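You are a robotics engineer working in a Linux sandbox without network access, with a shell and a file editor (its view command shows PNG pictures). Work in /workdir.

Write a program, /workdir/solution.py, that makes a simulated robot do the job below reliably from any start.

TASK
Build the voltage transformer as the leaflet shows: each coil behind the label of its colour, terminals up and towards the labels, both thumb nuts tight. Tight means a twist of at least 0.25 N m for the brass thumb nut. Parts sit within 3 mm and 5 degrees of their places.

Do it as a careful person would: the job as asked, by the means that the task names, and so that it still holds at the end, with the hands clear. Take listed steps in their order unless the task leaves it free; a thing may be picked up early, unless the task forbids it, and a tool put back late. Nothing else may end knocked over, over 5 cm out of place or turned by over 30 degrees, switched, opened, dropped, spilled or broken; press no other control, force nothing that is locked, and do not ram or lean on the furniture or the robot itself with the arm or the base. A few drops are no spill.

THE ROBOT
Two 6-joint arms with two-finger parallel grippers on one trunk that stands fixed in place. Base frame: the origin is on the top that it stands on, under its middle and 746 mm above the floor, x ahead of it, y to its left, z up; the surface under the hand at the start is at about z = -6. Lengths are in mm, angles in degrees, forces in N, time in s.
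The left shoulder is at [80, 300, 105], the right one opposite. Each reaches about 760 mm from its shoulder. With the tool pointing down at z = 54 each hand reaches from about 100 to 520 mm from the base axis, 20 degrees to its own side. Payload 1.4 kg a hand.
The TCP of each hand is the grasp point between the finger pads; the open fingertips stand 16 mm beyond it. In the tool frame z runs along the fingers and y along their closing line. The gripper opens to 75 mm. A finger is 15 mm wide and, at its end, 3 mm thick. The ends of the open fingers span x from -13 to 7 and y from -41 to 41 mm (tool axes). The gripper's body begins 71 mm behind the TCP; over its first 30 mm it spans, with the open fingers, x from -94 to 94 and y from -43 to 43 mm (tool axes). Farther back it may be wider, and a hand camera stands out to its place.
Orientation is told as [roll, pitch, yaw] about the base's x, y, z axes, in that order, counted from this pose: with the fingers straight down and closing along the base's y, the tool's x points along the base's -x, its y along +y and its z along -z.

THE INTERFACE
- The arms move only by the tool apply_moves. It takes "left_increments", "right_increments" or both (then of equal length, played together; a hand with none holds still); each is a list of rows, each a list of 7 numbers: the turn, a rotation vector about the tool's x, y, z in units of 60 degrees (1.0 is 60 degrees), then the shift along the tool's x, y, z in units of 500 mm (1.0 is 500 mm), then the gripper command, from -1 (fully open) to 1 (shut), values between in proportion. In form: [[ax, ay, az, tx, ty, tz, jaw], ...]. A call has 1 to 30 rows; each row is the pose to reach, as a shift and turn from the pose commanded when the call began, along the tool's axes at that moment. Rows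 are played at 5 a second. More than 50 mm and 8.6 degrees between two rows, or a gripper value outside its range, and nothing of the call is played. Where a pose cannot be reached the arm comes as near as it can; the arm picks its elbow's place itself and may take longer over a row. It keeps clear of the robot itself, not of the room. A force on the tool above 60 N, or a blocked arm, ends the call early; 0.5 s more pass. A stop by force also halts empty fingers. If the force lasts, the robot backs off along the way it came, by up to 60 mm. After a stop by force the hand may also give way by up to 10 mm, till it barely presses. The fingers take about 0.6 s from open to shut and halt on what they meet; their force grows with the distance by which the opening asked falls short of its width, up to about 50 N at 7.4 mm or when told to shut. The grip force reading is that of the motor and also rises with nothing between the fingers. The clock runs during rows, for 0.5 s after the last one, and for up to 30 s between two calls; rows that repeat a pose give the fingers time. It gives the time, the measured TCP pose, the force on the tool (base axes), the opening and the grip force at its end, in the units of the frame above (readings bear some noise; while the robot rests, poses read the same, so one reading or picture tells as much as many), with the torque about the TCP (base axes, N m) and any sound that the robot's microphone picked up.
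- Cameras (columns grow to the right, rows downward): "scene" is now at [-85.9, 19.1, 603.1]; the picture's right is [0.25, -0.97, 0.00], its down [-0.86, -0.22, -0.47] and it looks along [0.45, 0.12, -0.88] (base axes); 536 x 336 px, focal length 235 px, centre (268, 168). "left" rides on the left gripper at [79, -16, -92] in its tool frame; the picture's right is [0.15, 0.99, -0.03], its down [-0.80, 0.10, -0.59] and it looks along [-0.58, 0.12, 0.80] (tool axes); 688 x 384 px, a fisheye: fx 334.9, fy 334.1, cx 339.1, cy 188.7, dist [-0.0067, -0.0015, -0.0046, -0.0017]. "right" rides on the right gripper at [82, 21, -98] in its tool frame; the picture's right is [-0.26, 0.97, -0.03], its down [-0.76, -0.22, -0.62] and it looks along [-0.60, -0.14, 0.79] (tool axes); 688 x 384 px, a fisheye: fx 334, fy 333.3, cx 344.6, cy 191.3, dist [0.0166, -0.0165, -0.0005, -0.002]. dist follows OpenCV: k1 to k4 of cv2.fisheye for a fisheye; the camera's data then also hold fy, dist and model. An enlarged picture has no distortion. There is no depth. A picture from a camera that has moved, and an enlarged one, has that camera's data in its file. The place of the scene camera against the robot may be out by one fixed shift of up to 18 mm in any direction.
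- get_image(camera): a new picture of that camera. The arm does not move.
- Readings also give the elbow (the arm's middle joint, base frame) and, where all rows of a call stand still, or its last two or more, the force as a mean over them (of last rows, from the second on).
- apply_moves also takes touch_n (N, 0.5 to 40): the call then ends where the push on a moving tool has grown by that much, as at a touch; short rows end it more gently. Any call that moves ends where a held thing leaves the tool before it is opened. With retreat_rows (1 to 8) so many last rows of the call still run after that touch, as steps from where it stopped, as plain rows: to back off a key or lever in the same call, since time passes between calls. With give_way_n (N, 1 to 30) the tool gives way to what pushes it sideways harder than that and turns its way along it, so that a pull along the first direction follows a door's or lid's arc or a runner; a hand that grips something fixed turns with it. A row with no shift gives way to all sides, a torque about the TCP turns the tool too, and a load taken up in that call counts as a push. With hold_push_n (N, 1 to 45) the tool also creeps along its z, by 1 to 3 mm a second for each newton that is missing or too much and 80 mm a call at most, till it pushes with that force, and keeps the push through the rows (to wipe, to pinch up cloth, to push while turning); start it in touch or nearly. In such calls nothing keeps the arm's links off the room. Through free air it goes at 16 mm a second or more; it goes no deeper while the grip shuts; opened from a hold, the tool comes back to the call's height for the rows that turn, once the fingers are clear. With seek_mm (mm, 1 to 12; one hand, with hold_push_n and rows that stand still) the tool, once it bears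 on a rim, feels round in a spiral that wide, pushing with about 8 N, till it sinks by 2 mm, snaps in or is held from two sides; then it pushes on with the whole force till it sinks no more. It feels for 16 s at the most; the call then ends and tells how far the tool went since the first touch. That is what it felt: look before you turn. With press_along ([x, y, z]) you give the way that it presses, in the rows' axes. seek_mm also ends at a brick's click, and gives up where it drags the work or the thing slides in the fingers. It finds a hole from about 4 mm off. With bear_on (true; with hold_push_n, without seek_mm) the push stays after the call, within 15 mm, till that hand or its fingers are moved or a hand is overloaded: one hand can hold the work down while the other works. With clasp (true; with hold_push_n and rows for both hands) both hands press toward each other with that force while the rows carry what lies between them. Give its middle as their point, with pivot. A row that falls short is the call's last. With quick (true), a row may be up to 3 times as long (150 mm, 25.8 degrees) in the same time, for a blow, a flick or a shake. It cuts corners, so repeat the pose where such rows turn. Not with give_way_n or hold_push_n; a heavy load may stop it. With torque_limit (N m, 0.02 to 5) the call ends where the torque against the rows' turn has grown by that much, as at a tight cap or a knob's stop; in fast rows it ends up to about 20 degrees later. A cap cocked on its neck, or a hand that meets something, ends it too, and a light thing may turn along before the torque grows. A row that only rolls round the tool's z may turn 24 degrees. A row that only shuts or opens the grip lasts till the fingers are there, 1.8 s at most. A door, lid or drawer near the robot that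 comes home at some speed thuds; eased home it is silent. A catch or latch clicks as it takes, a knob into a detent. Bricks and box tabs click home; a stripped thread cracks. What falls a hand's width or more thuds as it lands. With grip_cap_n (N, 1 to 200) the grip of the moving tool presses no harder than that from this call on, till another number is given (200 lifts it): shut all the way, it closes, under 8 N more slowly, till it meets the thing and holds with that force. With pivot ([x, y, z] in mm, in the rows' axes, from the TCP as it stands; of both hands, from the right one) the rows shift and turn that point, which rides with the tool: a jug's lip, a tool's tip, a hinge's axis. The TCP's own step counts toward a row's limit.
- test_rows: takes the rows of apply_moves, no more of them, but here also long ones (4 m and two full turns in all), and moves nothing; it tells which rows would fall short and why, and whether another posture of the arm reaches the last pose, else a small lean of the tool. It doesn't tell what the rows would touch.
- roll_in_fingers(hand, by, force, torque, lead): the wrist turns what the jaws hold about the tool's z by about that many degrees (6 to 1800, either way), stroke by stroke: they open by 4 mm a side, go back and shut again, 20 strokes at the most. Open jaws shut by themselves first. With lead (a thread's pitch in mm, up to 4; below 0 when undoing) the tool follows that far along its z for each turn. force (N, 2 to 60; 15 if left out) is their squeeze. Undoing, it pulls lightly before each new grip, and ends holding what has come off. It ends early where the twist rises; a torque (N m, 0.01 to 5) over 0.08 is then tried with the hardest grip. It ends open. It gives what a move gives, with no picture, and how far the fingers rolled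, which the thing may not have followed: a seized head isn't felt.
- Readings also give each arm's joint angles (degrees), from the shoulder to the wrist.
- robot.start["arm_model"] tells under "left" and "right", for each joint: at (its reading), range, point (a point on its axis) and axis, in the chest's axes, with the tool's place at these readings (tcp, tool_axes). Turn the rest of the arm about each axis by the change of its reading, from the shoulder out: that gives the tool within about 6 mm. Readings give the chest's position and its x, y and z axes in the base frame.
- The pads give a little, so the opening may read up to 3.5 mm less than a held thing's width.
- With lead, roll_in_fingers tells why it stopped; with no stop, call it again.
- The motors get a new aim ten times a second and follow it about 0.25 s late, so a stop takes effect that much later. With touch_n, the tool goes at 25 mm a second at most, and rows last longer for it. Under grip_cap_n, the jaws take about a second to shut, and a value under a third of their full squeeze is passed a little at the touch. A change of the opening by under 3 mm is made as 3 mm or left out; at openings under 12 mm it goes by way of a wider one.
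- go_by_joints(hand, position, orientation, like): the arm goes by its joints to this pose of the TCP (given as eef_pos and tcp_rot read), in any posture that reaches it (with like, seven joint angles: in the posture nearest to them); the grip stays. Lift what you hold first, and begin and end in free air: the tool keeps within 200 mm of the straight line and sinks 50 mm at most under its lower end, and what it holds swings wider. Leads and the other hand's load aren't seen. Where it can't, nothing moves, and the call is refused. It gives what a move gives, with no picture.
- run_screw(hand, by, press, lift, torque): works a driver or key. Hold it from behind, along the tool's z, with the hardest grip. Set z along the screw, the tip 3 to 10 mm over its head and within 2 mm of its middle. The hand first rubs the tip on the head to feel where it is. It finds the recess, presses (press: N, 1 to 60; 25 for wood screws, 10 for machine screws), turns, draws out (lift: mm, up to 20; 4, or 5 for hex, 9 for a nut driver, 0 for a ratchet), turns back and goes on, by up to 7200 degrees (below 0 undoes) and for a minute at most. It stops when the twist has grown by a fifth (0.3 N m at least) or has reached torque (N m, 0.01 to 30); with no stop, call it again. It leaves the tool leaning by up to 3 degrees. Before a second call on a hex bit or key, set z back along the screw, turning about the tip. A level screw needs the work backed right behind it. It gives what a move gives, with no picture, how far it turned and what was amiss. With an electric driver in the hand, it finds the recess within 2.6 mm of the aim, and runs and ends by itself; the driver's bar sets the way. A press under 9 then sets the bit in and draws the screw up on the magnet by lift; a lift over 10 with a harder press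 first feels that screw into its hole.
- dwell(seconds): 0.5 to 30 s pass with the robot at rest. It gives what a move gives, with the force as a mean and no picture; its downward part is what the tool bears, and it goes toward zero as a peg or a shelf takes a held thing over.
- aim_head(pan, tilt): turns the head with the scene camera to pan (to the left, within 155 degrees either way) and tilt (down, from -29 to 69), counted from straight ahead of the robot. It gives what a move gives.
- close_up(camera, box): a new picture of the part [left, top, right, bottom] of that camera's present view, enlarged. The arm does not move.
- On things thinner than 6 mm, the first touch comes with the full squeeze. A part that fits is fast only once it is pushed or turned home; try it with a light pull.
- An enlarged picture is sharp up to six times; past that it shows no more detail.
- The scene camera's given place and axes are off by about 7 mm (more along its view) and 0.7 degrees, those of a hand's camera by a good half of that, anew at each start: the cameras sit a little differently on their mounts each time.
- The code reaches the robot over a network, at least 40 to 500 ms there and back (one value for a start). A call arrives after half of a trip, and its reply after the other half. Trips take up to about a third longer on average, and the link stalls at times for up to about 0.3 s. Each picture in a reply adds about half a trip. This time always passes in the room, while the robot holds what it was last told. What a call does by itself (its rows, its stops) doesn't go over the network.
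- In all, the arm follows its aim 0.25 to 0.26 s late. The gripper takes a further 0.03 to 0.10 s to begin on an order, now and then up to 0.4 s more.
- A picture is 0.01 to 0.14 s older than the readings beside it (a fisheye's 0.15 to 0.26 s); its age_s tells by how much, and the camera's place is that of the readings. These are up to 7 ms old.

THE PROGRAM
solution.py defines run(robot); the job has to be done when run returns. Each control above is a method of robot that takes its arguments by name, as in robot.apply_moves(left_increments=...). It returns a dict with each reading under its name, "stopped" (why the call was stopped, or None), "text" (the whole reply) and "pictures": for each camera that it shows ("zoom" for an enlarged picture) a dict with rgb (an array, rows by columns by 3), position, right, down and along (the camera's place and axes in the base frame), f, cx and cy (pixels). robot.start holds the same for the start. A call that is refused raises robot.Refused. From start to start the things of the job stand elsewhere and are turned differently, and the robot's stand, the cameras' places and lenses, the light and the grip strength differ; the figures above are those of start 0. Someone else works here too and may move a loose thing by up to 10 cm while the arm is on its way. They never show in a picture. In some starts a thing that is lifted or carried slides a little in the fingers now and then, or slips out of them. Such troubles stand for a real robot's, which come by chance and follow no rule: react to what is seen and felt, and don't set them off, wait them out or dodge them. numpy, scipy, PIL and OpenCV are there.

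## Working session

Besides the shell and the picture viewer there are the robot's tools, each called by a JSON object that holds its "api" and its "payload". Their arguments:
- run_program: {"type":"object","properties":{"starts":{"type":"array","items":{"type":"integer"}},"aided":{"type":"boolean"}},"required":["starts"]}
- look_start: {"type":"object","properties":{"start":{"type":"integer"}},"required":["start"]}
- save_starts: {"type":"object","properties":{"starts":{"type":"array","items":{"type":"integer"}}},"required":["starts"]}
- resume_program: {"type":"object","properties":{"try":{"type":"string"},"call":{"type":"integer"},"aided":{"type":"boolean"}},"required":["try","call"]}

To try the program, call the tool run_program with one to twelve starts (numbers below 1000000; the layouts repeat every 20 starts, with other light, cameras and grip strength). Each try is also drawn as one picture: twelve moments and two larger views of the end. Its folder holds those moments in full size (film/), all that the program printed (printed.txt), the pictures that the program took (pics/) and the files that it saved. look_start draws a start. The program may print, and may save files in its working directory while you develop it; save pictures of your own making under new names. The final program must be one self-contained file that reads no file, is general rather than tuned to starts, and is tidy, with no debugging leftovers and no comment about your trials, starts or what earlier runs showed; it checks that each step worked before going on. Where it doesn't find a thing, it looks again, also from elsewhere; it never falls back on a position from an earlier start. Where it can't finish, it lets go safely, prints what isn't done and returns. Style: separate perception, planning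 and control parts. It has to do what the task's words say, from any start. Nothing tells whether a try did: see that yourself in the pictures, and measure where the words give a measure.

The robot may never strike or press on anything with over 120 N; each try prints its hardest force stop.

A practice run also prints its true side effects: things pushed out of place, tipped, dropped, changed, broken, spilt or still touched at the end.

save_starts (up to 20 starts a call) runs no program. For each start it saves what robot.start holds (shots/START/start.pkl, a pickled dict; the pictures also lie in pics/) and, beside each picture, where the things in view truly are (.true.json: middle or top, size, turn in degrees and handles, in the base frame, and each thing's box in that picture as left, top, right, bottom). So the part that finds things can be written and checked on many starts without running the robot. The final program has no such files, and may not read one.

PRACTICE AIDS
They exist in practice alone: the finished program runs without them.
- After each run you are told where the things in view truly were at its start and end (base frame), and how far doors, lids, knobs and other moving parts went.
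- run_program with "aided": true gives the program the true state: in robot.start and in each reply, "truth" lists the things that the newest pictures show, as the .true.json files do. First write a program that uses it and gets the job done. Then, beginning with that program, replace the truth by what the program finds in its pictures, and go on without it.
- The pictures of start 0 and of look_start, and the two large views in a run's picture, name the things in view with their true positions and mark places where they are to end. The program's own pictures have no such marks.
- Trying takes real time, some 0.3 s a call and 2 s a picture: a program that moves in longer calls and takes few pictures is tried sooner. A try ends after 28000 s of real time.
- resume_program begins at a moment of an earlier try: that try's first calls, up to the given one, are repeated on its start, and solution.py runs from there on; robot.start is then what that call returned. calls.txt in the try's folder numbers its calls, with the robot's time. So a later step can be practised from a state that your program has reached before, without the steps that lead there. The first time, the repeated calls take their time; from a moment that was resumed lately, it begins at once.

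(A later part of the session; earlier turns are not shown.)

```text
truly, at the end (base frame, mm): transformer core middle [180.0, -166.0, 67.0], turned 85.0 degrees; pressboard collar middle [176.0, -201.0, 35.0], turned 175.0 degrees; red coil middle [176.0, -201.0, 71.0], turned 85.0 degrees; pressboard collar middle [182.0, -131.0, 35.0], turned 85.0 degrees; blue coil middle [183.0, -131.0, 71.0], turned 85.0 degrees; iron yoke middle [180.0, -166.0, 107.0], turned 85.0 degrees; clamp bar middle [179.0, -166.0, 124.0], turned 85.0 degrees; brass thumb nut middle [183.0, -131.0, 135.0], turned 31.0 degrees; brass thumb nut middle [177.0, -201.0, 135.0], turned -52.0 degrees
                                                                                                                                                                                                                                                                                                                                                                                                                                                                                                                                                                                                                                                                                                                                                                                                                                                                                                                                                                                                                                                                                                                                                                                                                                                                                                                                                                                                                                                                                                                                                                                                                                                                                                                                                                           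                                                                                                                                                                                                                                                                                                                                                                                                                                                                                                                                                                                                                                                                                                                                                                                                                       .

start 2: the program ran to its end; ended at 1156 s after 665 calls; force stops 0; side effects: none; picture: runs/024_start2/film.png
truly, at the start (base frame, mm): transformer core middle [405.0, -216.0, 75.0], turned 10.0 degrees; pressboard collar middle [209.0, -292.0, 4.0], turned -168.0 degrees; red coil middle [521.0, -313.0, 31.0], turned -56.0 degrees; pressboard collar middle [587.0, -426.0, 4.0], turned -135.0 degrees; blue coil middle [318.0, -88.0, 31.0], turned 148.0 degrees; iron yoke middle [148.0, -149.0, 13.0], turned 63.0 degrees; clamp bar middle [389.0, -514.0, 4.0], turned -141.0 degrees; brass thumb nut middle [87.0, 14.0, 6.0], turned 77.0 degrees; brass thumb nut middle [688.0, -352.0, 6.0], turned -53.0 degrees; transformer leaflet middle [576.0, -68.0, 132.0], turned -47.0 degrees
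truly, at the end (base frame, mm): transformer core middle [405.0, -216.0, 75.0], turned 10.0 degrees; pressboard collar middle [371.0, -222.0, 43.0], turned -80.0 degrees; red coil middle [370.0, -222.0, 79.0], turned 10.0 degrees; pressboard collar middle [440.0, -210.0, 43.0], turned -170.0 degrees; blue coil middle [439.0, -210.0, 79.0], turned 10.0 degrees; iron yoke middle [405.0, -216.0, 115.0], turned 10.0 degrees; clamp bar middle [405.0, -217.0, 132.0], turned -170.0 degrees; brass thumb nut middle [371.0, -222.0, 143.0], turned -71.0 degrees; brass thumb nut middle [440.0, -210.0, 143.0], turned -65.0 degrees
                                                                                                                                                                                                                                                                                                                                                                                                                                                                                                                                                                                                                                                                                                                                                                                                                                                                                                                                                                                                                                                                                                                                                                                                                                                                                                                                                                                                                                                                                                                                                                                                                                                                                                                                                                                                                                           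                                                                                                                                                                                                                                                                                                                                                                                                                                                                                                                                                                                                                                                                                                                                                       .

start 3: the program ran to its end; ended at 1047 s after 696 calls; force stops 0; side effects: none; picture: runs/024_start3/film.png
truly, at the start (base frame, mm): transformer core middle [296.0, -214.0, 75.0], turned -49.0 degrees; pressboard collar middle [154.0, 54.0, 4.0], turned 117.0 degrees; red coil middle [534.0, -231.0, 31.0], turned 8.0 degrees; pressboard collar middle [253.0, -337.0, 4.0], turned -157.0 degrees; blue coil middle [240.0, -24.0, 31.0], turned -17.0 degrees; iron yoke middle [436.0, -131.0, 13.0], turned -9.0 degrees; clamp bar middle [427.0, -397.0, 4.0], turned 129.0 degrees; brass thumb nut middle [75.0, -87.0, 6.0], turned -101.0 degrees; brass thumb nut middle [585.0, -396.0, 6.0], turned 55.0 degrees; transformer leaflet middle [526.0, -7.0, 132.0], turned -39.0 degrees
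truly, at the end (base frame, mm): transformer core middle [296.0, -214.0, 75.0], turned -49.0 degrees; pressboard collar middle [273.0, -188.0, 43.0], turned 131.0 degrees; red coil middle [273.0, -187.0, 79.0], turned -49.0 degrees; blue coil middle [318.0, -240.0, 79.0], turned -49.0 degrees; iron yoke middle [295.0, -214.0, 115.0], turned -49.0 degrees; clamp bar middle [295.0, -213.0, 132.0], turned 131.0 degrees; brass thumb nut middle [319.0, -240.0, 143.0], turned 131.0 degrees; brass thumb nut middle [273.0, -188.0, 143.0], turned 86.0 degrees
                                                                                                                                                                                                                                                                                                                                                                                                                                                                                                                                                                                                                                                                                                                                                                                                                                                                                                                                                                                                                                                                                                                                                                                                                                                                                                                                                                                                                                                                                                                                                                                                                                                                                                                                                                                                                                                                                                                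                                                                                                                                                                                                                                                                                                                                                                                                                                                                                                                                                                                                                                                                                  .

start 8: the program ran to its end; ended at 1195 s after 672 calls; force stops 0; side effects: none; picture: runs/024_start8/film.png
truly, at the start (base frame, mm): transformer core middle [368.0, -202.0, 72.0], turned 144.0 degrees; pressboard collar middle [243.0, 70.0, 2.0], turned 51.0 degrees; red coil middle [496.0, -371.0, 28.0], turned -22.0 degrees; pressboard collar middle [419.0, -579.0, 2.0], turned 51.0 degrees; blue coil middle [202.0, -103.0, 28.0], turned -61.0 degrees; iron yoke middle [350.0, -2.0, 10.0], turned 97.0 degrees; clamp bar middle [672.0, -408.0, 2.0], turned -166.0 degrees; brass thumb nut middle [93.0, 16.0, 4.0], turned -124.0 degrees; brass thumb nut middle [570.0, -539.0, 4.0], turned 90.0 degrees; transformer leaflet middle [573.0, -10.0, 130.0], turned -47.0 degrees
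truly, at the end (base frame, mm): transformer core middle [367.0, -202.0, 72.0], turned 144.0 degrees; pressboard collar middle [395.0, -223.0, 41.0], turned 55.0 degrees; red coil middle [395.0, -223.0, 76.0], turned 143.0 degrees; pressboard collar middle [339.0, -181.0, 41.0], turned 55.0 degrees; blue coil middle [339.0, -182.0, 76.0], turned 144.0 degrees; iron yoke middle [368.0, -202.0, 112.0], turned -37.0 degrees; clamp bar middle [368.0, -202.0, 130.0], turned 144.0 degrees; brass thumb nut middle [396.0, -223.0, 141.0], turned -14.0 degrees; brass thumb nut middle [339.0, -181.0, 141.0], turned 136.0 degrees
                                                                                                                                                                                                                                                                                                                                                                                                                                                                                                                                                                                                                                                                                                                                                                                                                                                                                                                                                                                                                                                                                                                                                                                                                                                                                                                                                                                                                                                                                                                                                                                                                                                                                                                                                                                                                                           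                                                                                                                                                                                                                                                                                                                                                                                                                                                                                                                                                                                                                                                                                                                                                       .
```

```bash
cd /workdir && cat exp/log.sh; for s in 16 13; do echo == $s; exp/log.sh 024_start$s "Setback|SLIP|NOTE|guard|route|seated|stroke|drag|EXC|Stopped|clear" 230; done
```

```text
#!/bin/bash
# usage: log.sh RUN PATTERN [width]
grep -E "$2" /workdir/runs/$1/printed.txt | sed 's/  */ /g; s/\[ /[/g; s/array//g' | cut -c1-${3:-150}
== 16
71s route collar 2.0 78 [('left', ([361., -2.]), 42, 0.4, 0), ('left', ([401., 132.]), 42, 1.6, 12)]
90s route collar 1.4 2 [('left', ([401., 132.]), 42, 1.4, 12)]
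137s seated collar True [-0.11 -0.22 -0.58 0.06 0.08 0.48]
149s route collar 1.9 71 [('left', ([247., 6.]), -30, 0.4, 0), ('left', ([387., 201.]), -30, 1.5, 12)]
169s route collar 1.3 1 [('left', ([386., 201.]), -31, 1.3, 6)]
169s guard
169s route collar 2.8 1 [('left', ([386., 201.]), -31, 2.8, 6)]
170s guard
170s route collar 4.3 1 [('left', ([386., 201.]), -31, 4.3, 6)]
170s guard
171s route collar 5.8 1 [('left', ([386., 201.]), -31, 5.8, 6)]
171s guard
172s route collar 7.3 15 [('left', ([386., 201.]), -31, 7.3, 6)]
173s guard
174s route collar 8.8 52 [('left', ([386., 201.]), -31, 8.8, 6)]
175s guard
178s route collar 5.3 300 [('left', ([160., 0.]), -31, 0.1, 0), ('left', ([160., 0.]), 24, 0.4, 0), ('left', ([386., 201.]), 24, 4.8, 18)]
202s route collar 5.2 69 [('left', ([159., -0.]), 24, 0.4, 0), ('left', ([387., 201.]), 24, 4.8, 18)]
219s route collar 4.5 2 [('left', ([386., 202.]), 24, 4.5, 18)]
271s seated collar True [-0.4 -0.23 -0.17 0.23 0.31 0.31]
280s route blue coil 1.4 14 [('left', ([184., 164.]), 30, 0.8, 0), ('left', ([401., 133.]), 30, 0.6, 0)]
NOTE 190 the left forearm leant on something, up to 89 N | hardest press of base, trunk or arm so far: 88 N | stops so far: 1 | stopped in row 11 (left hand): the arm was blocked (forearm on something outside); the commanded pose 
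Setback with the blue coil: stopped in row 11 (left hand): the arm was blocked (forearm on something outside); the commanded pose is now the measured one
NOTE 191 the left forearm leant on something, up to 28 N | hardest press of base, trunk or arm so far: 88 N | stops so far: 1
288s route blue coil 2.2 17 [('right', ([184., 164.]), 54, 0.9, 0), ('right', ([401., 133.]), 54, 1.3, 0)]
NOTE 200 hardest press of base, trunk or arm so far: 88 N | stops so far: 1
NOTE 202 hardest press of base, trunk or arm so far: 88 N | stops so far: 1
NOTE 204 hardest press of base, trunk or arm so far: 88 N | stops so far: 1
NOTE 206 hardest press of base, trunk or arm so far: 88 N | stops so far: 1
NOTE 207 hardest press of base, trunk or arm so far: 88 N | stops so far: 1
NOTE 208 hardest press of base, trunk or arm so far: 88 N | stops so far: 1
NOTE 209 hardest press of base, trunk or arm so far: 88 N | stops so far: 1
307s route blue coil 1.2 1 [('right', ([401., 133.]), 53, 1.2, 0)]
NOTE 212 hardest press of base, trunk or arm so far: 88 N | stops so far: 1
NOTE 214 hardest press of base, trunk or arm so far: 88 N | stops so far: 1
NOTE 217 hardest press of base, trunk or arm so far: 88 N | stops so far: 1
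NOTE 219 hardest press of base, trunk or arm so far: 88 N | stops so far: 1
NOTE 221 hardest press of base, trunk or arm so far: 88 N | stops so far: 1
NOTE 223 hardest press of base, trunk or arm so far: 88 N | stops so far: 1
NOTE 225 hardest press of base, trunk or arm so far: 88 N | stops so far: 1
NOTE 227 hardest press of base, trunk or arm so far: 88 N | stops so far: 1
NOTE 229 hardest press of base, trunk or arm so far: 88 N | stops so far: 1
NOTE 231 hardest press of base, trunk or arm so far: 88 N | stops so far: 1
NOTE 233 hardest press of base, trunk or arm so far: 88 N | stops so far: 1
NOTE 235 hardest press of base, trunk or arm so far: 88 N | stops so far: 1
NOTE 237 hardest press of base, trunk or arm so far: 88 N | stops so far: 1
NOTE 239 hardest press of base, trunk or arm so far: 88 N | stops so far: 1
NOTE 241 hardest press of base, trunk or arm so far: 88 N | stops so far: 1
NOTE 243 hardest press of base, trunk or arm so far: 88 N | stops so far: 1
NOTE 245 hardest press of base, trunk or arm so far: 88 N | stops so far: 1
NOTE 247 hardest press of base, trunk or arm so far: 88 N | stops so far: 1
NOTE 249 hardest press of base, trunk or arm so far: 88 N | stops so far: 1
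NOTE 251 hardest press of base, trunk or arm so far: 88 N | stops so far: 1
NOTE 253 hardest press of base, trunk or arm so far: 88 N | stops so far: 1
NOTE 255 hardest press of base, trunk or arm so far: 88 N | stops so far: 1
NOTE 257 hardest press of base, trunk or arm so far: 88 N | stops so far: 1
NOTE 259 hardest press of base, trunk or arm so far: 88 N | stops so far: 1
408s seated blue coil True [-0.05 0.47 0.17 0.38 0.01 0.33]
NOTE 261 hardest press of base, trunk or arm so far: 88 N | stops so far: 1
NOTE 262 hardest press of base, trunk or arm so far: 88 N | stops so far: 1
417s route red coil 3.0 9 [('left', ([600., 181.]), 30, 1.0, 0), ('left', ([386., 202.]), 30, 1.9, 0)]
NOTE 270 hardest press of base, trunk or arm so far: 88 N | stops so far: 1
NOTE 272 hardest press of base, trunk or arm so far: 88 N | stops so far: 1
NOTE 274 hardest press of base, trunk or arm so far: 88 N | stops so far: 1
NOTE 276 hardest press of base, trunk or arm so far: 88 N | stops so far: 1
NOTE 277 hardest press of base, trunk or arm so far: 88 N | stops so far: 1
NOTE 278 hardest press of base, trunk or arm so far: 88 N | stops so far: 1
NOTE 279 hardest press of base, trunk or arm so far: 88 N | stops so far: 1
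434s route red coil 1.7 1 [('left', ([386., 202.]), 30, 1.7, 0)]
NOTE 282 hardest press of base, trunk or arm so far: 88 N | stops so far: 1
NOTE 285 hardest press of base, trunk or arm so far: 88 N | stops so far: 1
NOTE 288 hardest press of base, trunk or arm so far: 88 N | stops so far: 1
NOTE 290 hardest press of base, trunk or arm so far: 88 N | stops so far: 1
NOTE 292 hardest press of base, trunk or arm so far: 88 N | stops so far: 1
NOTE 294 hardest press of base, trunk or arm so far: 88 N | stops so far: 1
NOTE 296 hardest press of base, trunk or arm so far: 88 N | stops so far: 1
NOTE 298 hardest press of base, trunk or arm so far: 88 N | stops so far: 1
NOTE 300 hardest press of base, trunk or arm so far: 88 N | stops so far: 1
NOTE 302 hardest press of base, trunk or arm so far: 88 N | stops so far: 1
NOTE 304 hardest press of base, trunk or arm so far: 88 N | stops so far: 1
NOTE 306 hardest press of base, trunk or arm so far: 88 N | stops so far: 1
NOTE 308 hardest press of base, trunk or arm so far: 88 N | stops so far: 1
NOTE 310 hardest press of base, trunk or arm so far: 88 N | stops so far: 1
NOTE 312 hardest press of base, trunk or arm so far: 88 N | stops so far: 1
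NOTE 314 hardest press of base, trunk or arm so far: 88 N | stops so far: 1
NOTE 316 hardest press of base, trunk or arm so far: 88 N | stops so far: 1
NOTE 318 hardest press of base, trunk or arm so far: 88 N | stops so far: 1
496s seated red coil True [0.31 0.07 0.28 1.02 -0.14 0.17]
NOTE 320 hardest press of base, trunk or arm so far: 88 N | stops so far: 1
NOTE 321 hardest press of base, trunk or arm so far: 88 N | stops so far: 1
504s route yoke 2.2 15 [('left', ([-11., 159.]), 24, 0.8, 0), ('left', ([394., 168.]), 24, 1.3, 0)]
505s guard
505s route yoke 3.4 23 [('left', ([-11., 159.]), 18, 1.4, 0), ('left', ([394., 168.]), 18, 2.0, 0)]
505s guard
506s route yoke 4.0 23 [('left', ([-11., 159.]), 30, 3.0, 0), ('left', ([394., 168.]), 30, 1.0, 0)]
506s guard
506s route yoke 4.6 21 [('left', ([-11., 159.]), -30, 2.4, 0), ('left', ([394., 168.]), -30, 2.2, 0)]
506s guard
507s route yoke 5.5 22 [('left', ([-11., 159.]), -12, 2.8, 0), ('left', ([394., 168.]), -12, 2.7, 0)]
507s guard
507s route yoke 6.4 29 [('left', ([-11., 159.]), 18, 4.3, 0), ('left', ([394., 168.]), 18, 2.0, 0)]
508s guard
509s route yoke 1.9 181 [('right', ([-11., 159.]), 18, 0.5, 0), ('right', ([260., -40.]), 18, 0.1, 0), ('left', ([260., -40.]), 30, 0.3, 0), ('left', ([394., 168.]), 30, 1.0, 0)]
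509s guard
510s route yoke 7.0 25 [('left', ([-11., 159.]), -12, 4.3, 0), ('left', ([394., 168.]), -12, 2.7, 0)]
511s guard
511s route yoke 7.5 26 [('left', ([-11., 159.]), 24, 6.2, 0), ('left', ([394., 168.]), 24, 1.3, 0)]
512s guard
512s route yoke 3.1 159 [('right', ([-11., 159.]), 36, 1.5, 0), ('right', ([260., 40.]), 36, 0.3, 0), ('left', ([260., 40.]), 30, 0.3, 0), ('left', ([394., 168.]), 30, 1.0, 0)]
513s guard
513s route yoke 8.3 27 [('left', ([-11., 159.]), -30, 6.1, 0), ('left', ([394., 168.]), -30, 2.2, 0)]
513s guard
514s route yoke 4.2 183 [('right', ([-11., 159.]), 18, 2.8, 0), ('right', ([260., -40.]), 18, 0.1, 0), ('left', ([260., -40.]), 30, 0.3, 0), ('left', ([394., 168.]), 30, 1.0, 0)]
515s guard
518s route yoke 9.3 29 [('left', ([-11., 159.]), -12, 6.6, 0), ('left', ([394., 168.]), -12, 2.7, 0)]
519s guard
519s route yoke 9.8 32 [('left', ([-11., 159.]), 18, 7.8, 0), ('left', ([394., 168.]), 18, 2.0, 0)]
520s guard
521s route yoke 5.2 223 [('right', ([-11., 159.]), 42, 3.5, 0), ('right', ([260., 40.]), 42, 0.4, 0), ('left', ([260., 40.]), 30, 0.3, 0), ('left', ([394., 168.]), 30, 1.0, 0)]
521s guard
522s route yoke 10.4 28 [('left', ([-11., 159.]), 30, 9.3, 0), ('left', ([394., 168.]), 30, 1.0, 0)]
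522s guard
522s route yoke 10.9 28 [('left', ([-11., 159.]), -12, 8.2, 0), ('left', ([394., 168.]), -12, 2.7, 0)]
523s guard
524s route yoke 6.4 180 [('right', ([-11., 159.]), 18, 4.9, 0), ('right', ([260., -40.]), 18, 0.1, 0), ('left', ([260., -40.]), 30, 0.3, 0), ('left', ([394., 168.]), 30, 1.0, 0)]
524s guard
525s route yoke 12.1 144 [('left', ([-11., 159.]), -30, 9.8, 0), ('left', ([394., 168.]), -30, 2.2, 0)]
526s guard
527s route yoke 7.4 255 [('right', ([-11., 159.]), 42, 5.6, 0), ('right', ([260., 40.]), 42, 0.4, 0), ('left', ([260., 40.]), 30, 0.3, 0), ('left', ([394., 168.]), 30, 1.0, 0)]
527s guard
528s route yoke 12.6 29 [('left', ([-11., 159.]), 18, 10.5, 0), ('left', ([394., 168.]), 18, 2.0, 0)]
528s guard
529s route yoke 13.3 82 [('left', ([-11., 159.]), 18, 11.3, 0), ('left', ([394., 168.]), 18, 2.0, 0)]
529s guard
530s route yoke 8.5 239 [('right', ([-11., 159.]), 18, 7.0, 0), ('right', ([260., -40.]), 18, 0.1, 0), ('left', ([260., -40.]), 30, 0.3, 0), ('left', ([394., 168.]), 30, 1.0, 0)]
531s guard
531s route yoke 13.9 121 [('left', ([-11., 159.]), -12, 11.2, 0), ('left', ([394., 168.]), -12, 2.7, 0)]
532s guard
537s route yoke 9.5 282 [('right', ([-11., 159.]), 42, 7.8, 0), ('right', ([260., 40.]), 42, 0.4, 0), ('left', ([260., 40.]), 30, 0.3, 0), ('left', ([394., 168.]), 30, 1.0, 0)]
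538s guard
538s route yoke 14.5 30 [('left', ([-11., 159.]), -12, 11.8, 0), ('left', ([394., 168.]), -12, 2.7, 0)]
538s guard
539s route yoke 15.4 157 [('left', ([-11., 159.]), 30, 14.3, 0), ('left', ([394., 168.]), 30, 1.0, 0)]
540s guard
541s route yoke 10.6 280 [('right', ([-11., 159.]), 18, 9.2, 0), ('right', ([260., -40.]), 18, 0.1, 0), ('left', ([260., -40.]), 30, 0.3, 0), ('left', ([394., 168.]), 30, 1.0, 0)]
542s guard
542s route yoke 16.3 223 [('left', ([-11., 159.]), -30, 14.1, 0), ('left', ([394., 168.]), -30, 2.2, 0)]
543s guard
544s route yoke 11.4 240 [('right', ([-11., 159.]), 48, 9.0, 0), ('right', ([260., 40.]), 48, 1.1, 0), ('left', ([260., 40.]), 30, 0.3, 0), ('left', ([394., 168.]), 30, 1.0, 0)]
545s guard
545s route yoke 16.8 31 [('left', ([-11., 159.]), 18, 14.8, 0), ('left', ([394., 168.]), 18, 2.0, 0)]
546s guard
547s route yoke 17.4 132 [('left', ([-11., 159.]), -12, 14.7, 0), ('left', ([394., 168.]), -12, 2.7, 0)]
548s guard
549s route yoke 12.6 282 [('right', ([-11., 159.]), 18, 11.2, 0), ('right', ([260., -40.]), 18, 0.1, 0), ('left', ([260., -40.]), 30, 0.3, 0), ('left', ([394., 168.]), 30, 1.0, 0)]
550s guard
551s route yoke 18.1 199 [('left', ([-11., 159.]), 18, 16.1, 0), ('left', ([394., 168.]), 18, 2.0, 0)]
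552s guard
553s route yoke 13.5 240 [('right', ([-11., 159.]), 48, 11.0, 0), ('right', ([260., 40.]), 48, 1.1, 0), ('left', ([260., 40.]), 30, 0.3, 0), ('left', ([394., 168.]), 30, 1.0, 0)]
554s guard
554s route yoke 18.8 30 [('left', ([-11., 159.]), -12, 16.1, 0), ('left', ([394., 168.]), -12, 2.7, 0)]
554s guard
559s route yoke 14.7 287 [('right', ([-11., 159.]), 18, 13.2, 0), ('right', ([260., -40.]), 18, 0.1, 0), ('left', ([260., -40.]), 30, 0.3, 0), ('left', ([394., 168.]), 30, 1.0, 0)]
560s guard
561s route yoke 19.8 72 [('left', ([-11., 159.]), 18, 17.8, 0), ('left', ([394., 168.]), 18, 2.0, 0)]
562s guard
563s route yoke 20.3 222 [('left', ([-11., 159.]), -12, 17.6, 0), ('left', ([394., 168.]), -12, 2.7, 0)]
564s guard
565s route yoke 15.5 269 [('right', ([-11., 159.]), 48, 13.1, 0), ('right', ([260., 40.]), 48, 1.1, 0), ('left', ([260., 40.]), 30, 0.3, 0), ('left', ([394., 168.]), 30, 1.0, 0)]
565s guard
566s route yoke 20.9 32 [('left', ([-11., 159.]), -36, 18.3, 0), ('left', ([394., 168.]), -36, 2.6, 0)]
566s guard
567s route yoke 21.4 132 [('left', ([-11., 159.]), 30, 20.4, 0), ('left', ([394., 168.]), 30, 1.0, 0)]
567s guard
569s route yoke 16.7 311 [('right', ([-11., 159.]), 18, 15.3, 0), ('right', ([260., -40.]), 18, 0.1, 0), ('left', ([260., -40.]), 30, 0.3, 0), ('left', ([394., 168.]), 30, 1.0, 0)]
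569s guard
570s route yoke 22.4 221 [('left', ([-11., 159.]), -12, 19.7, 0), ('left', ([394., 168.]), -12, 2.7, 0)]
573s guard
574s route yoke 17.5 333 [('right', ([-11., 159.]), 36, 15.9, 0), ('right', ([260., 40.]), 36, 0.3, 0), ('left', ([260., 40.]), 30, 0.3, 0), ('left', ([394., 168.]), 30, 1.0, 0)]
575s guard
576s route yoke 23.2 197 [('left', ([-11., 159.]), 18, 21.2, 0), ('left', ([394., 168.]), 18, 2.0, 0)]
577s guard
578s route yoke 18.6 245 [('right', ([-11., 159.]), 48, 16.2, 0), ('right', ([260., 40.]), 48, 1.1, 0), ('left', ([260., 40.]), 30, 0.3, 0), ('left', ([394., 168.]), 30, 1.0, 0)]
578s guard
579s route yoke 23.7 32 [('left', ([-11., 159.]), -12, 21.1, 0), ('left', ([394., 168.]), -12, 2.7, 0)]
579s guard
583s route yoke 24.3 31 [('left', ([-11., 159.]), 18, 22.3, 0), ('left', ([394., 168.]), 18, 2.0, 0)]
584s guard
585s route yoke 19.5 219 [('right', ([-11., 159.]), 18, 18.1, 0), ('right', ([260., -40.]), 18, 0.1, 0), ('left', ([260., -40.]), 30, 0.3, 0), ('left', ([394., 168.]), 30, 1.0, 0)]
586s guard
586s route yoke 24.9 64 [('left', ([-11., 159.]), -36, 22.4, 0), ('left', ([394., 168.]), -36, 2.6, 0)]
587s guard
588s route yoke 20.6 244 [('right', ([-11., 159.]), 48, 18.2, 0), ('right', ([260., 40.]), 48, 1.1, 0), ('left', ([260., 40.]), 30, 0.3, 0), ('left', ([394., 168.]), 30, 1.0, 0)]
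589s guard
589s route yoke 25.9 36 [('left', ([-11., 159.]), -6, 22.1, 0), ('left', ([394., 168.]), -6, 3.8, 0)]
589s guard
590s route yoke 26.4 127 [('left', ([-11., 159.]), 30, 25.4, 0), ('left', ([394., 168.]), 30, 1.0, 0)]
590s guard
591s route yoke 21.5 253 [('right', ([-11., 159.]), 18, 20.1, 0), ('right', ([260., -40.]), 18, 0.1, 0), ('left', ([260., -40.]), 30, 0.3, 0), ('left', ([394., 168.]), 30, 1.0, 0)]
592s guard
593s route yoke 27.2 175 [('left', ([-11., 159.]), -12, 24.5, 0), ('left', ([394., 168.]), -12, 2.7, 0)]
594s guard
595s route yoke 22.7 244 [('right', ([-11., 159.]), 48, 20.3, 0), ('right', ([260., 40.]), 48, 1.1, 0), ('left', ([260., 40.]), 30, 0.3, 0), ('left', ([394., 168.]), 30, 1.0, 0)]
596s guard
596s route yoke 27.8 31 [('left', ([-11., 159.]), 18, 25.7, 0), ('left', ([394., 168.]), 18, 2.0, 0)]
597s guard
597s route yoke 28.4 106 [('left', ([-11., 159.]), -36, 25.8, 0), ('left', ([394., 168.]), -36, 2.6, 0)]
598s guard
599s route yoke 23.5 196 [('right', ([-11., 159.]), 12, 22.1, 0), ('right', ([140., -40.]), 12, 0.1, 0), ('left', ([140., -40.]), 30, 0.3, 0), ('left', ([394., 168.]), 30, 1.0, 0)]
599s guard
603s route yoke 29.3 206 [('left', ([-11., 159.]), 18, 27.3, 0), ('left', ([394., 168.]), 18, 2.0, 0)]
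603s guard
606s route yoke 24.5 267 [('right', ([-11., 159.]), 36, 22.8, 0), ('right', ([260., 40.]), 36, 0.3, 0), ('left', ([260., 40.]), 30, 0.3, 0), ('left', ([394., 168.]), 30, 1.0, 0)]
606s guard
607s route yoke 29.9 34 [('left', ([-11., 159.]), -12, 27.2, 0), ('left', ([394., 168.]), -12, 2.7, 0)]
607s guard
608s route yoke 30.6 298 [('left', ([-11., 159.]), 24, 29.3, 0), ('left', ([394., 168.]), 24, 1.3, 0)]
609s guard
610s route yoke 25.6 296 [('right', ([-11., 159.]), 12, 24.2, 0), ('right', ([140., -40.]), 12, 0.1, 0), ('left', ([140., -40.]), 30, 0.3, 0), ('left', ([394., 168.]), 30, 1.0, 0)]
611s guard
613s route yoke 31.2 233 [('left', ([-11., 159.]), -12, 28.5, 0), ('left', ([394., 168.]), -12, 2.7, 0)]
613s guard
615s route yoke 26.3 241 [('right', ([-11., 159.]), 48, 23.8, 0), ('right', ([260., 40.]), 48, 1.1, 0), ('left', ([260., 40.]), 30, 0.3, 0), ('left', ([394., 168.]), 30, 1.0, 0)]
615s guard
616s route yoke 31.9 34 [('left', ([-11., 159.]), 36, 30.8, 0), ('left', ([394., 168.]), 36, 1.1, 0)]
616s guard
618s route yoke 32.5 244 [('left', ([-11., 159.]), -36, 29.9, 0), ('left', ([394., 168.]), -36, 2.6, 0)]
618s guard
620s route yoke 27.5 279 [('right', ([-11., 159.]), 30, 26.0, 0), ('right', ([260., 40.]), 30, 0.3, 0), ('left', ([260., 40.]), 30, 0.3, 0), ('left', ([394., 168.]), 30, 1.0, 0)]
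620s guard
622s route yoke 33.4 300 [('left', ([-11., 159.]), -6, 29.6, 0), ('left', ([394., 168.]), -6, 3.8, 0)]
623s guard
624s route yoke 28.4 293 [('right', ([-11., 159.]), 12, 27.0, 0), ('right', ([140., -40.]), 12, 0.1, 0), ('left', ([140., -40.]), 30, 0.3, 0), ('left', ([394., 168.]), 30, 1.0, 0)]
625s guard
629s route yoke 34.0 241 [('left', ([-11., 159.]), 24, 32.7, 0), ('left', ([394., 168.]), 24, 1.3, 0)]
631s guard
632s route yoke 29.1 239 [('right', ([-11., 159.]), 48, 26.6, 0), ('right', ([260., 40.]), 48, 1.1, 0), ('left', ([260., 40.]), 30, 0.3, 0), ('left', ([394., 168.]), 30, 1.0, 0)]
633s guard
633s route yoke 34.6 34 [('left', ([-11., 159.]), -12, 31.9, 0), ('left', ([394., 168.]), -12, 2.7, 0)]
634s guard
635s route yoke 35.2 201 [('left', ([-11., 159.]), 18, 33.2, 0), ('left', ([394., 168.]), 18, 2.0, 0)]
636s guard
637s route yoke 30.4 297 [('right', ([-11., 159.]), 12, 29.0, 0), ('right', ([140., -40.]), 12, 0.1, 0), ('left', ([140., -40.]), 30, 0.3, 0), ('left', ([394., 168.]), 30, 1.0, 0)]
638s guard
639s route yoke 35.9 223 [('left', ([-11., 159.]), -36, 33.4, 0), ('left', ([394., 168.]), -36, 2.6, 0)]
640s guard
641s route yoke 31.1 240 [('right', ([-11., 159.]), 48, 28.6, 0), ('right', ([260., 40.]), 48, 1.1, 0), ('left', ([260., 40.]), 30, 0.3, 0), ('left', ([394., 168.]), 30, 1.0, 0)]
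641s guard
642s route yoke 36.7 36 [('left', ([-11., 159.]), 36, 35.6, 0), ('left', ([394., 168.]), 36, 1.1, 0)]
642s guard
644s route yoke 32.2 269 [('right', ([-11., 159.]), 30, 30.7, 0), ('right', ([260., 40.]), 30, 0.3, 0), ('left', ([260., 40.]), 30, 0.3, 0), ('left', ([394., 168.]), 30, 1.0, 0)]
645s guard
645s route yoke 37.4 35 [('left', ([-11., 159.]), 18, 35.4, 0), ('left', ([394., 168.]), 18, 2.0, 0)]
646s guard
647s route yoke 38.0 195 [('left', ([-11., 159.]), -12, 35.3, 0), ('left', ([394., 168.]), -12, 2.7, 0)]
648s guard
649s route yoke 33.2 295 [('right', ([-11., 159.]), 12, 31.8, 0), ('right', ([140., -40.]), 12, 0.1, 0), ('left', ([140., -40.]), 30, 0.3, 0), ('left', ([394., 168.]), 30, 1.0, 0)]
650s guard
654s route yoke 38.5 201 [('left', ([-11., 159.]), -12, 35.9, 0), ('left', ([394., 168.]), -12, 2.7, 0)]
655s guard
657s route yoke 33.9 240 [('right', ([-11., 159.]), 48, 31.4, 0), ('right', ([260., 40.]), 48, 1.1, 0), ('left', ([260., 40.]), 30, 0.3, 0), ('left', ([394., 168.]), 30, 1.0, 0)]
657s guard
658s route yoke 39.5 35 [('left', ([-11., 159.]), 18, 37.5, 0), ('left', ([394., 168.]), 18, 2.0, 0)]
658s guard
659s route yoke 40.0 201 [('left', ([-11., 159.]), -36, 37.4, 0), ('left', ([394., 168.]), -36, 2.6, 0)]
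660s guard
662s route yoke 35.2 327 [('right', ([-11., 159.]), 12, 33.8, 0), ('right', ([140., -40.]), 12, 0.1, 0), ('left', ([140., -40.]), 30, 0.3, 0), ('left', ([394., 168.]), 30, 1.0, 0)]
662s guard
663s route yoke 40.8 239 [('left', ([-11., 159.]), 24, 39.5, 0), ('left', ([394., 168.]), 24, 1.3, 0)]
665s guard
666s route yoke 35.9 241 [('right', ([-11., 159.]), 48, 33.5, 0), ('right', ([260., 40.]), 48, 1.1, 0), ('left', ([260., 40.]), 30, 0.3, 0), ('left', ([394., 168.]), 30, 1.0, 0)]
666s guard
667s route yoke 41.4 36 [('left', ([-11., 159.]), 36, 40.3, 0), ('left', ([394., 168.]), 36, 1.1, 0)]
668s guard
669s route yoke 36.9 234 [('right', ([-11., 159.]), 30, 35.3, 0), ('right', ([260., 40.]), 30, 0.3, 0), ('left', ([260., 40.]), 30, 0.3, 0), ('left', ([394., 168.]), 30, 1.0, 0)]
670s guard
670s route yoke 42.0 34 [('left', ([-11., 159.]), -6, 38.2, 0), ('left', ([394., 168.]), -6, 3.8, 0)]
671s guard
671s route yoke 42.5 74 [('left', ([-11., 159.]), -12, 39.8, 0), ('left', ([394., 168.]), -12, 2.7, 0)]
672s guard
673s route yoke 38.0 295 [('right', ([-11., 159.]), 12, 36.6, 0), ('right', ([140., -40.]), 12, 0.1, 0), ('left', ([140., -40.]), 30, 0.3, 0), ('left', ([394., 168.]), 30, 1.0, 0)]
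674s guard
678s route yoke 43.5 219 [('left', ([-11., 159.]), -36, 40.9, 0), ('left', ([394., 168.]), -36, 2.6, 0)]
679s guard
680s route yoke 38.7 239 [('right', ([-11., 159.]), 48, 36.3, 0), ('right', ([260., 40.]), 48, 1.1, 0), ('left', ([260., 40.]), 30, 0.3, 0), ('left', ([394., 168.]), 30, 1.0, 0)]
681s guard
681s route yoke 44.2 38 [('left', ([-11., 159.]), 18, 42.2, 0), ('left', ([394., 168.]), 18, 2.0, 0)]
682s guard
683s route yoke 44.9 214 [('left', ([-11., 159.]), 18, 42.8, 0), ('left', ([394., 168.]), 18, 2.0, 0)]
684s guard
685s route yoke 40.0 301 [('right', ([-11., 159.]), 30, 38.4, 0), ('right', ([260., 40.]), 30, 0.3, 0), ('left', ([260., 40.]), 30, 0.3, 0), ('left', ([394., 168.]), 30, 1.0, 0)]
686s guard
687s route yoke 45.5 159 [('left', ([-11., 159.]), -12, 42.8, 0), ('left', ([394., 168.]), -12, 2.7, 0)]
687s guard
689s route yoke 40.8 295 [('right', ([-11., 159.]), 12, 39.4, 0), ('right', ([140., -40.]), 12, 0.1, 0), ('left', ([140., -40.]), 30, 0.3, 0), ('left', ([394., 168.]), 30, 1.0, 0)]
689s guard
690s route yoke 46.0 179 [('left', ([-11., 159.]), -12, 43.3, 0), ('left', ([394., 168.]), -12, 2.7, 0)]
691s guard
692s route yoke 41.5 239 [('right', ([-11., 159.]), 48, 39.1, 0), ('right', ([260., 40.]), 48, 1.1, 0), ('left', ([260., 40.]), 30, 0.3, 0), ('left', ([394., 168.]), 30, 1.0, 0)]
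693s guard
693s route yoke 46.7 32 [('left', ([-11., 159.]), 36, 45.5, 0), ('left', ([394., 168.]), 36, 1.1, 0)]
694s guard
695s route yoke 47.5 189 [('left', ([-11., 159.]), -36, 45.0, 0), ('left', ([394., 168.]), -36, 2.6, 0)]
695s guard
697s route yoke 42.8 296 [('right', ([-11., 159.]), 12, 41.4, 0), ('right', ([140., -40.]), 12, 0.1, 0), ('left', ([140., -40.]), 30, 0.3, 0), ('left', ([394., 168.]), 30, 1.0, 0)]
697s guard
702s route yoke 48.1 193 [('left', ([-11., 159.]), 24, 46.8, 0), ('left', ([394., 168.]), 24, 1.3, 0)]
703s guard
704s route yoke 43.5 244 [('right', ([-11., 159.]), 48, 41.1, 0), ('right', ([260., 40.]), 48, 1.1, 0), ('left', ([260., 40.]), 30, 0.3, 0), ('left', ([394., 168.]), 30, 1.0, 0)]
705s guard
705s route yoke 48.8 36 [('left', ([-11., 159.]), -6, 45.0, 0), ('left', ([394., 168.]), -6, 3.8, 0)]
706s guard
707s route yoke 49.4 143 [('left', ([-11., 159.]), -6, 45.6, 0), ('left', ([394., 168.]), -6, 3.8, 0)]
708s guard
709s route yoke 44.6 264 [('right', ([-11., 159.]), 30, 43.1, 0), ('right', ([260., 40.]), 30, 0.3, 0), ('left', ([260., 40.]), 30, 0.3, 0), ('left', ([394., 168.]), 30, 1.0, 0)]
710s guard
710s route yoke 50.1 128 [('left', ([-11., 159.]), 36, 49.0, 0), ('left', ([394., 168.]), 36, 1.1, 0)]
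711s guard
713s route yoke 45.6 297 [('right', ([-11., 159.]), 12, 44.2, 0), ('right', ([140., -40.]), 12, 0.1, 0), ('left', ([140., -40.]), 30, 0.3, 0), ('left', ([394., 168.]), 30, 1.0, 0)]
714s guard
715s route yoke 50.9 203 [('left', ([-11., 159.]), -18, 47.9, 0), ('left', ([394., 168.]), -18, 3.0, 0)]
716s guard
717s route yoke 46.3 243 [('right', ([-11., 159.]), 48, 43.9, 0), ('right', ([260., 40.]), 48, 1.1, 0), ('left', ([260., 40.]), 30, 0.3, 0), ('left', ([394., 168.]), 30, 1.0, 0)]
717s guard
718s route yoke 51.5 35 [('left', ([-11., 159.]), -36, 48.9, 0), ('left', ([394., 168.]), -36, 2.6, 0)]
718s guard
719s route yoke 52.0 33 [('left', ([-11., 159.]), 18, 50.0, 0), ('left', ([394., 168.]), 18, 2.0, 0)]
719s guard
720s route yoke 52.5 225 [('left', ([-11., 159.]), 24, 51.2, 0), ('left', ([394., 168.]), 24, 1.3, 0)]
721s guard
Stopped, as the yoke couldn't be fitted. Not fitted: thumb nut, thumb nut, clamp bar, yoke.
== 13
73s route collar 2.1 60 [('left', ([282., 172.]), 42, 0.4, 0), ('left', ([377., 52.]), 42, 1.6, 12)]
91s route collar 1.3 1 [('left', ([377., 52.]), 42, 1.3, 12)]
213s seated collar True [-0.2 0.19 -0.5 -0.16 -0.22 0.31]
224s route collar 2.0 52 [('right', ([139., 83.]), 42, 0.5, 0), ('right', ([316., 16.]), 42, 1.5, 12)]
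243s route collar 1.2 2 [('right', ([316., 16.]), 42, 1.2, 12)]
321s seated collar True [0.77 0.6 -0.38 0.02 0.03 0.34]
332s route red coil 0.8 6 [('left', ([411., 236.]), 30, 0.3, 0), ('left', ([376., 51.]), 30, 0.5, 0)]
350s route red coil 0.4 1 [('left', ([375., 51.]), 30, 0.4, 0)]
415s seated red coil True [0. 0.09 -0.13 0.66 0.08 0.25]
424s route blue coil 0.8 97 [('right', ([264., -109.]), 6, 0.2, 0), ('right', ([320., -380.]), 6, 0.1, 0), ('right', ([320., -380.]), 30, 0.3, 0), ('right', ([315., 15.]), 30, 0.3, 0)]
446s route blue coil 0.7 56 [('right', ([320., -380.]), 6, 0.1, 0), ('right', ([320., -380.]), 30, 0.3, 0), ('right', ([315., 15.]), 30, 0.3, 0)]
471s route blue coil 0.6 5 [('right', ([317., -378.]), 30, 0.3, 0), ('right', ([315., 15.]), 30, 0.3, 0)]
488s route blue coil 0.2 1 [('right', ([315., 15.]), 30, 0.2, 0)]
564s seated blue coil True [0.3 -0.16 -0.15 -0.11 -0.31 0.04]
574s drag left [648.13 255.52 37.63] [-59.82 4.6 0. ] [-0.1 40.14 5.49 -104.7 -3.82 47.83]
Setback with the yoke: the yoke isn't where it was
601s drag left [688.63 201.45 38.5 ] [-59.35 8.82 0. ] [-10.15 52.27 -23.91 -81.96 9.36 16.83]
615s dragging [-2.41 -0.19 -4.83] [0.8, -0.7, 4.4]
618s dragging [-7.58 -0.14 -5.13] [9.3, -2.6, 3.1]
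619s dragging [1.31 -1.7 7.27] [10.2, -1.9, -1.7]
621s dragging [3.24 -1.67 8.87] [10.6, -1.6, -1.8]
622s dragging [2.59 -3.08 7.69] [9.3, -2.3, -1.9]
Setback with the yoke: the yoke isn't where it was
649s drag left [691.33 215.67 34.67] [-59.35 8.83 0. ] [4.59 61.92 -26.28 -92.17 -38.29 68.29]
665s dragging [-0.91 -0.27 -5.07] [-3.2, -0.3, 1.8]
667s dragging [-4.74 0.75 -4.33] [12.0, 1.7, -1.6]
669s dragging [-0.16 0.54 2.68] [11.0, 0.0, -2.9]
670s dragging [0.09 0.66 2.67] [10.3, 0.5, -3.1]
671s dragging [-0.54 0.33 1.76] [10.5, 0.3, -3.5]
Setback with the yoke: the yoke isn't where it was
698s drag left [690.14 200.95 40.17] [-59.35 8.83 0. ] [-2.35 59.75 -39.71 -58.07 -10.41 87.46]
710s dragging [-2.44 0.27 -4.13] [-5.7, 0.3, 4.1]
712s dragging [-6.99 0.09 -4.51] [-7.6, -0.5, -0.1]
714s dragging [-5.86 -0.17 -1.12] [9.8, -0.1, -1.1]
716s dragging [0.66 0.06 4.33] [11.6, -0.8, -0.2]
717s dragging [0.89 0.1 5.65] [11.0, -1.1, -1.6]
Setback with the yoke: the yoke isn't where it was
740s drag left [690.39 202.45 40.05] [-59.35 8.83 0. ] [-11.44 56.98 -36.53 -59.4 -4.74 -85.36]
751s dragging [-2.84 0.8 -4.05] [-0.8, -0.3, 3.5]
753s dragging [-8.47 1.56 -4.4 ] [-8.4, 2.3, -0.2]
755s dragging [-11.49 2.91 -4.36] [9.8, -1.6, -0.1]
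757s dragging [-1.57 -0.8 4.79] [9.8, -2.9, -1.3]
758s dragging [-0.56 0.03 5.34] [9.7, -2.0, -2.1]
Setback with the yoke: the yoke isn't where it was
782s drag left [689.84 213.3 35.63] [-59.35 8.84 0. ] [3.24 58.76 -21.64 -100.22 -38.8 32.96]
795s dragging [-1.86 -0.18 -4.15] [-7.6, -0.7, 3.7]
796s dragging [-6.53 -0.08 -4.58] [10.7, -0.5, -0.1]
798s dragging [-3.14 0.02 3.89] [1.9, -0.2, -3.7]
799s dragging [-2.28 -1.4 5.78] [9.1, 0.4, -3.9]
801s dragging [-1.83 -1.02 5.19] [0.6, -1.0, -4.2]
Setback with the yoke: the yoke isn't where it was
824s drag left [689.31 203.6 38.89] [-59.35 8.83 0. ] [-13.1 53.59 -25.56 -81.31 11.71 -21.36]
833s dragging [-2.22 0.56 -4.67] [0.4, -0.4, 3.8]
835s dragging [-8.06 0.53 -5.31] [10.0, -2.9, 1.7]
836s dragging [-3.96 0.05 3.22] [9.9, -2.4, -2.7]
837s dragging [-0.62 -1.19 5.08] [10.1, -1.4, -1.8]
838s dragging [-1.66 -1.07 4.96] [8.8, -1.7, -3.5]
Setback with the yoke: the yoke isn't where it was
860s drag left [691.66 211.01 38.81] [-59.35 8.84 0. ] [-3.27 55.89 -31.48 -72.97 -28.33 -42.04]
870s dragging [-3.72 0.28 -4.66] [0.1, 0.8, 3.4]
872s dragging [-9.83 1.01 -4.98] [11.5, -1.1, 2.1]
874s dragging [-4.82 1.28 3.48] [9.0, -0.7, -3.2]
875s dragging [-1.92 0.38 5.26] [11.2, -1.3, -2.1]
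876s dragging [-0.11 0.49 5.56] [9.8, -0.3, -1.2]
Setback with the yoke: the yoke isn't where it was
900s drag left [685. 203.38 34.68] [-59.34 8.86 0. ] [-10.83 47.97 3.37 -115.36 -7.15 -93.12]
911s dragging [-1.93 0.1 -3.82] [0.1, 0.5, 4.1]
913s dragging [-3.8 1.41 -4.48] [7.4, -0.5, -2.8]
915s dragging [-2. 1.87 -0.34] [8.1, -1.1, -3.8]
916s dragging [-0.01 0.01 5.82] [7.6, -0.6, -4.3]
917s dragging [-0.42 1.36 3.3 ] [6.4, -0.5, -4.5]
Setback with the yoke: the yoke isn't where it was
941s drag left [690.96 209.09 38.85] [-59.35 8.83 0. ] [-0.96 62.02 -43.35 -66.4 -30.05 -3.81]
954s dragging [-0.94 1.06 -5.26] [3.9, -0.3, 2.7]
956s dragging [-3.7 2.2 -5.34] [12.1, -0.6, 2.1]
957s dragging [0.95 2.6 2.71] [7.7, -0.7, -2.5]
958s dragging [3.03 1.97 3.7 ] [11.0, -1.1, -1.4]
959s dragging [4.22 2.18 3.21] [10.2, 0.1, -0.6]
Setback with the yoke: the yoke isn't where it was
Stopped, as the yoke couldn't be fitted. Not fitted: thumb nut, thumb nut, clamp bar, yoke.
```

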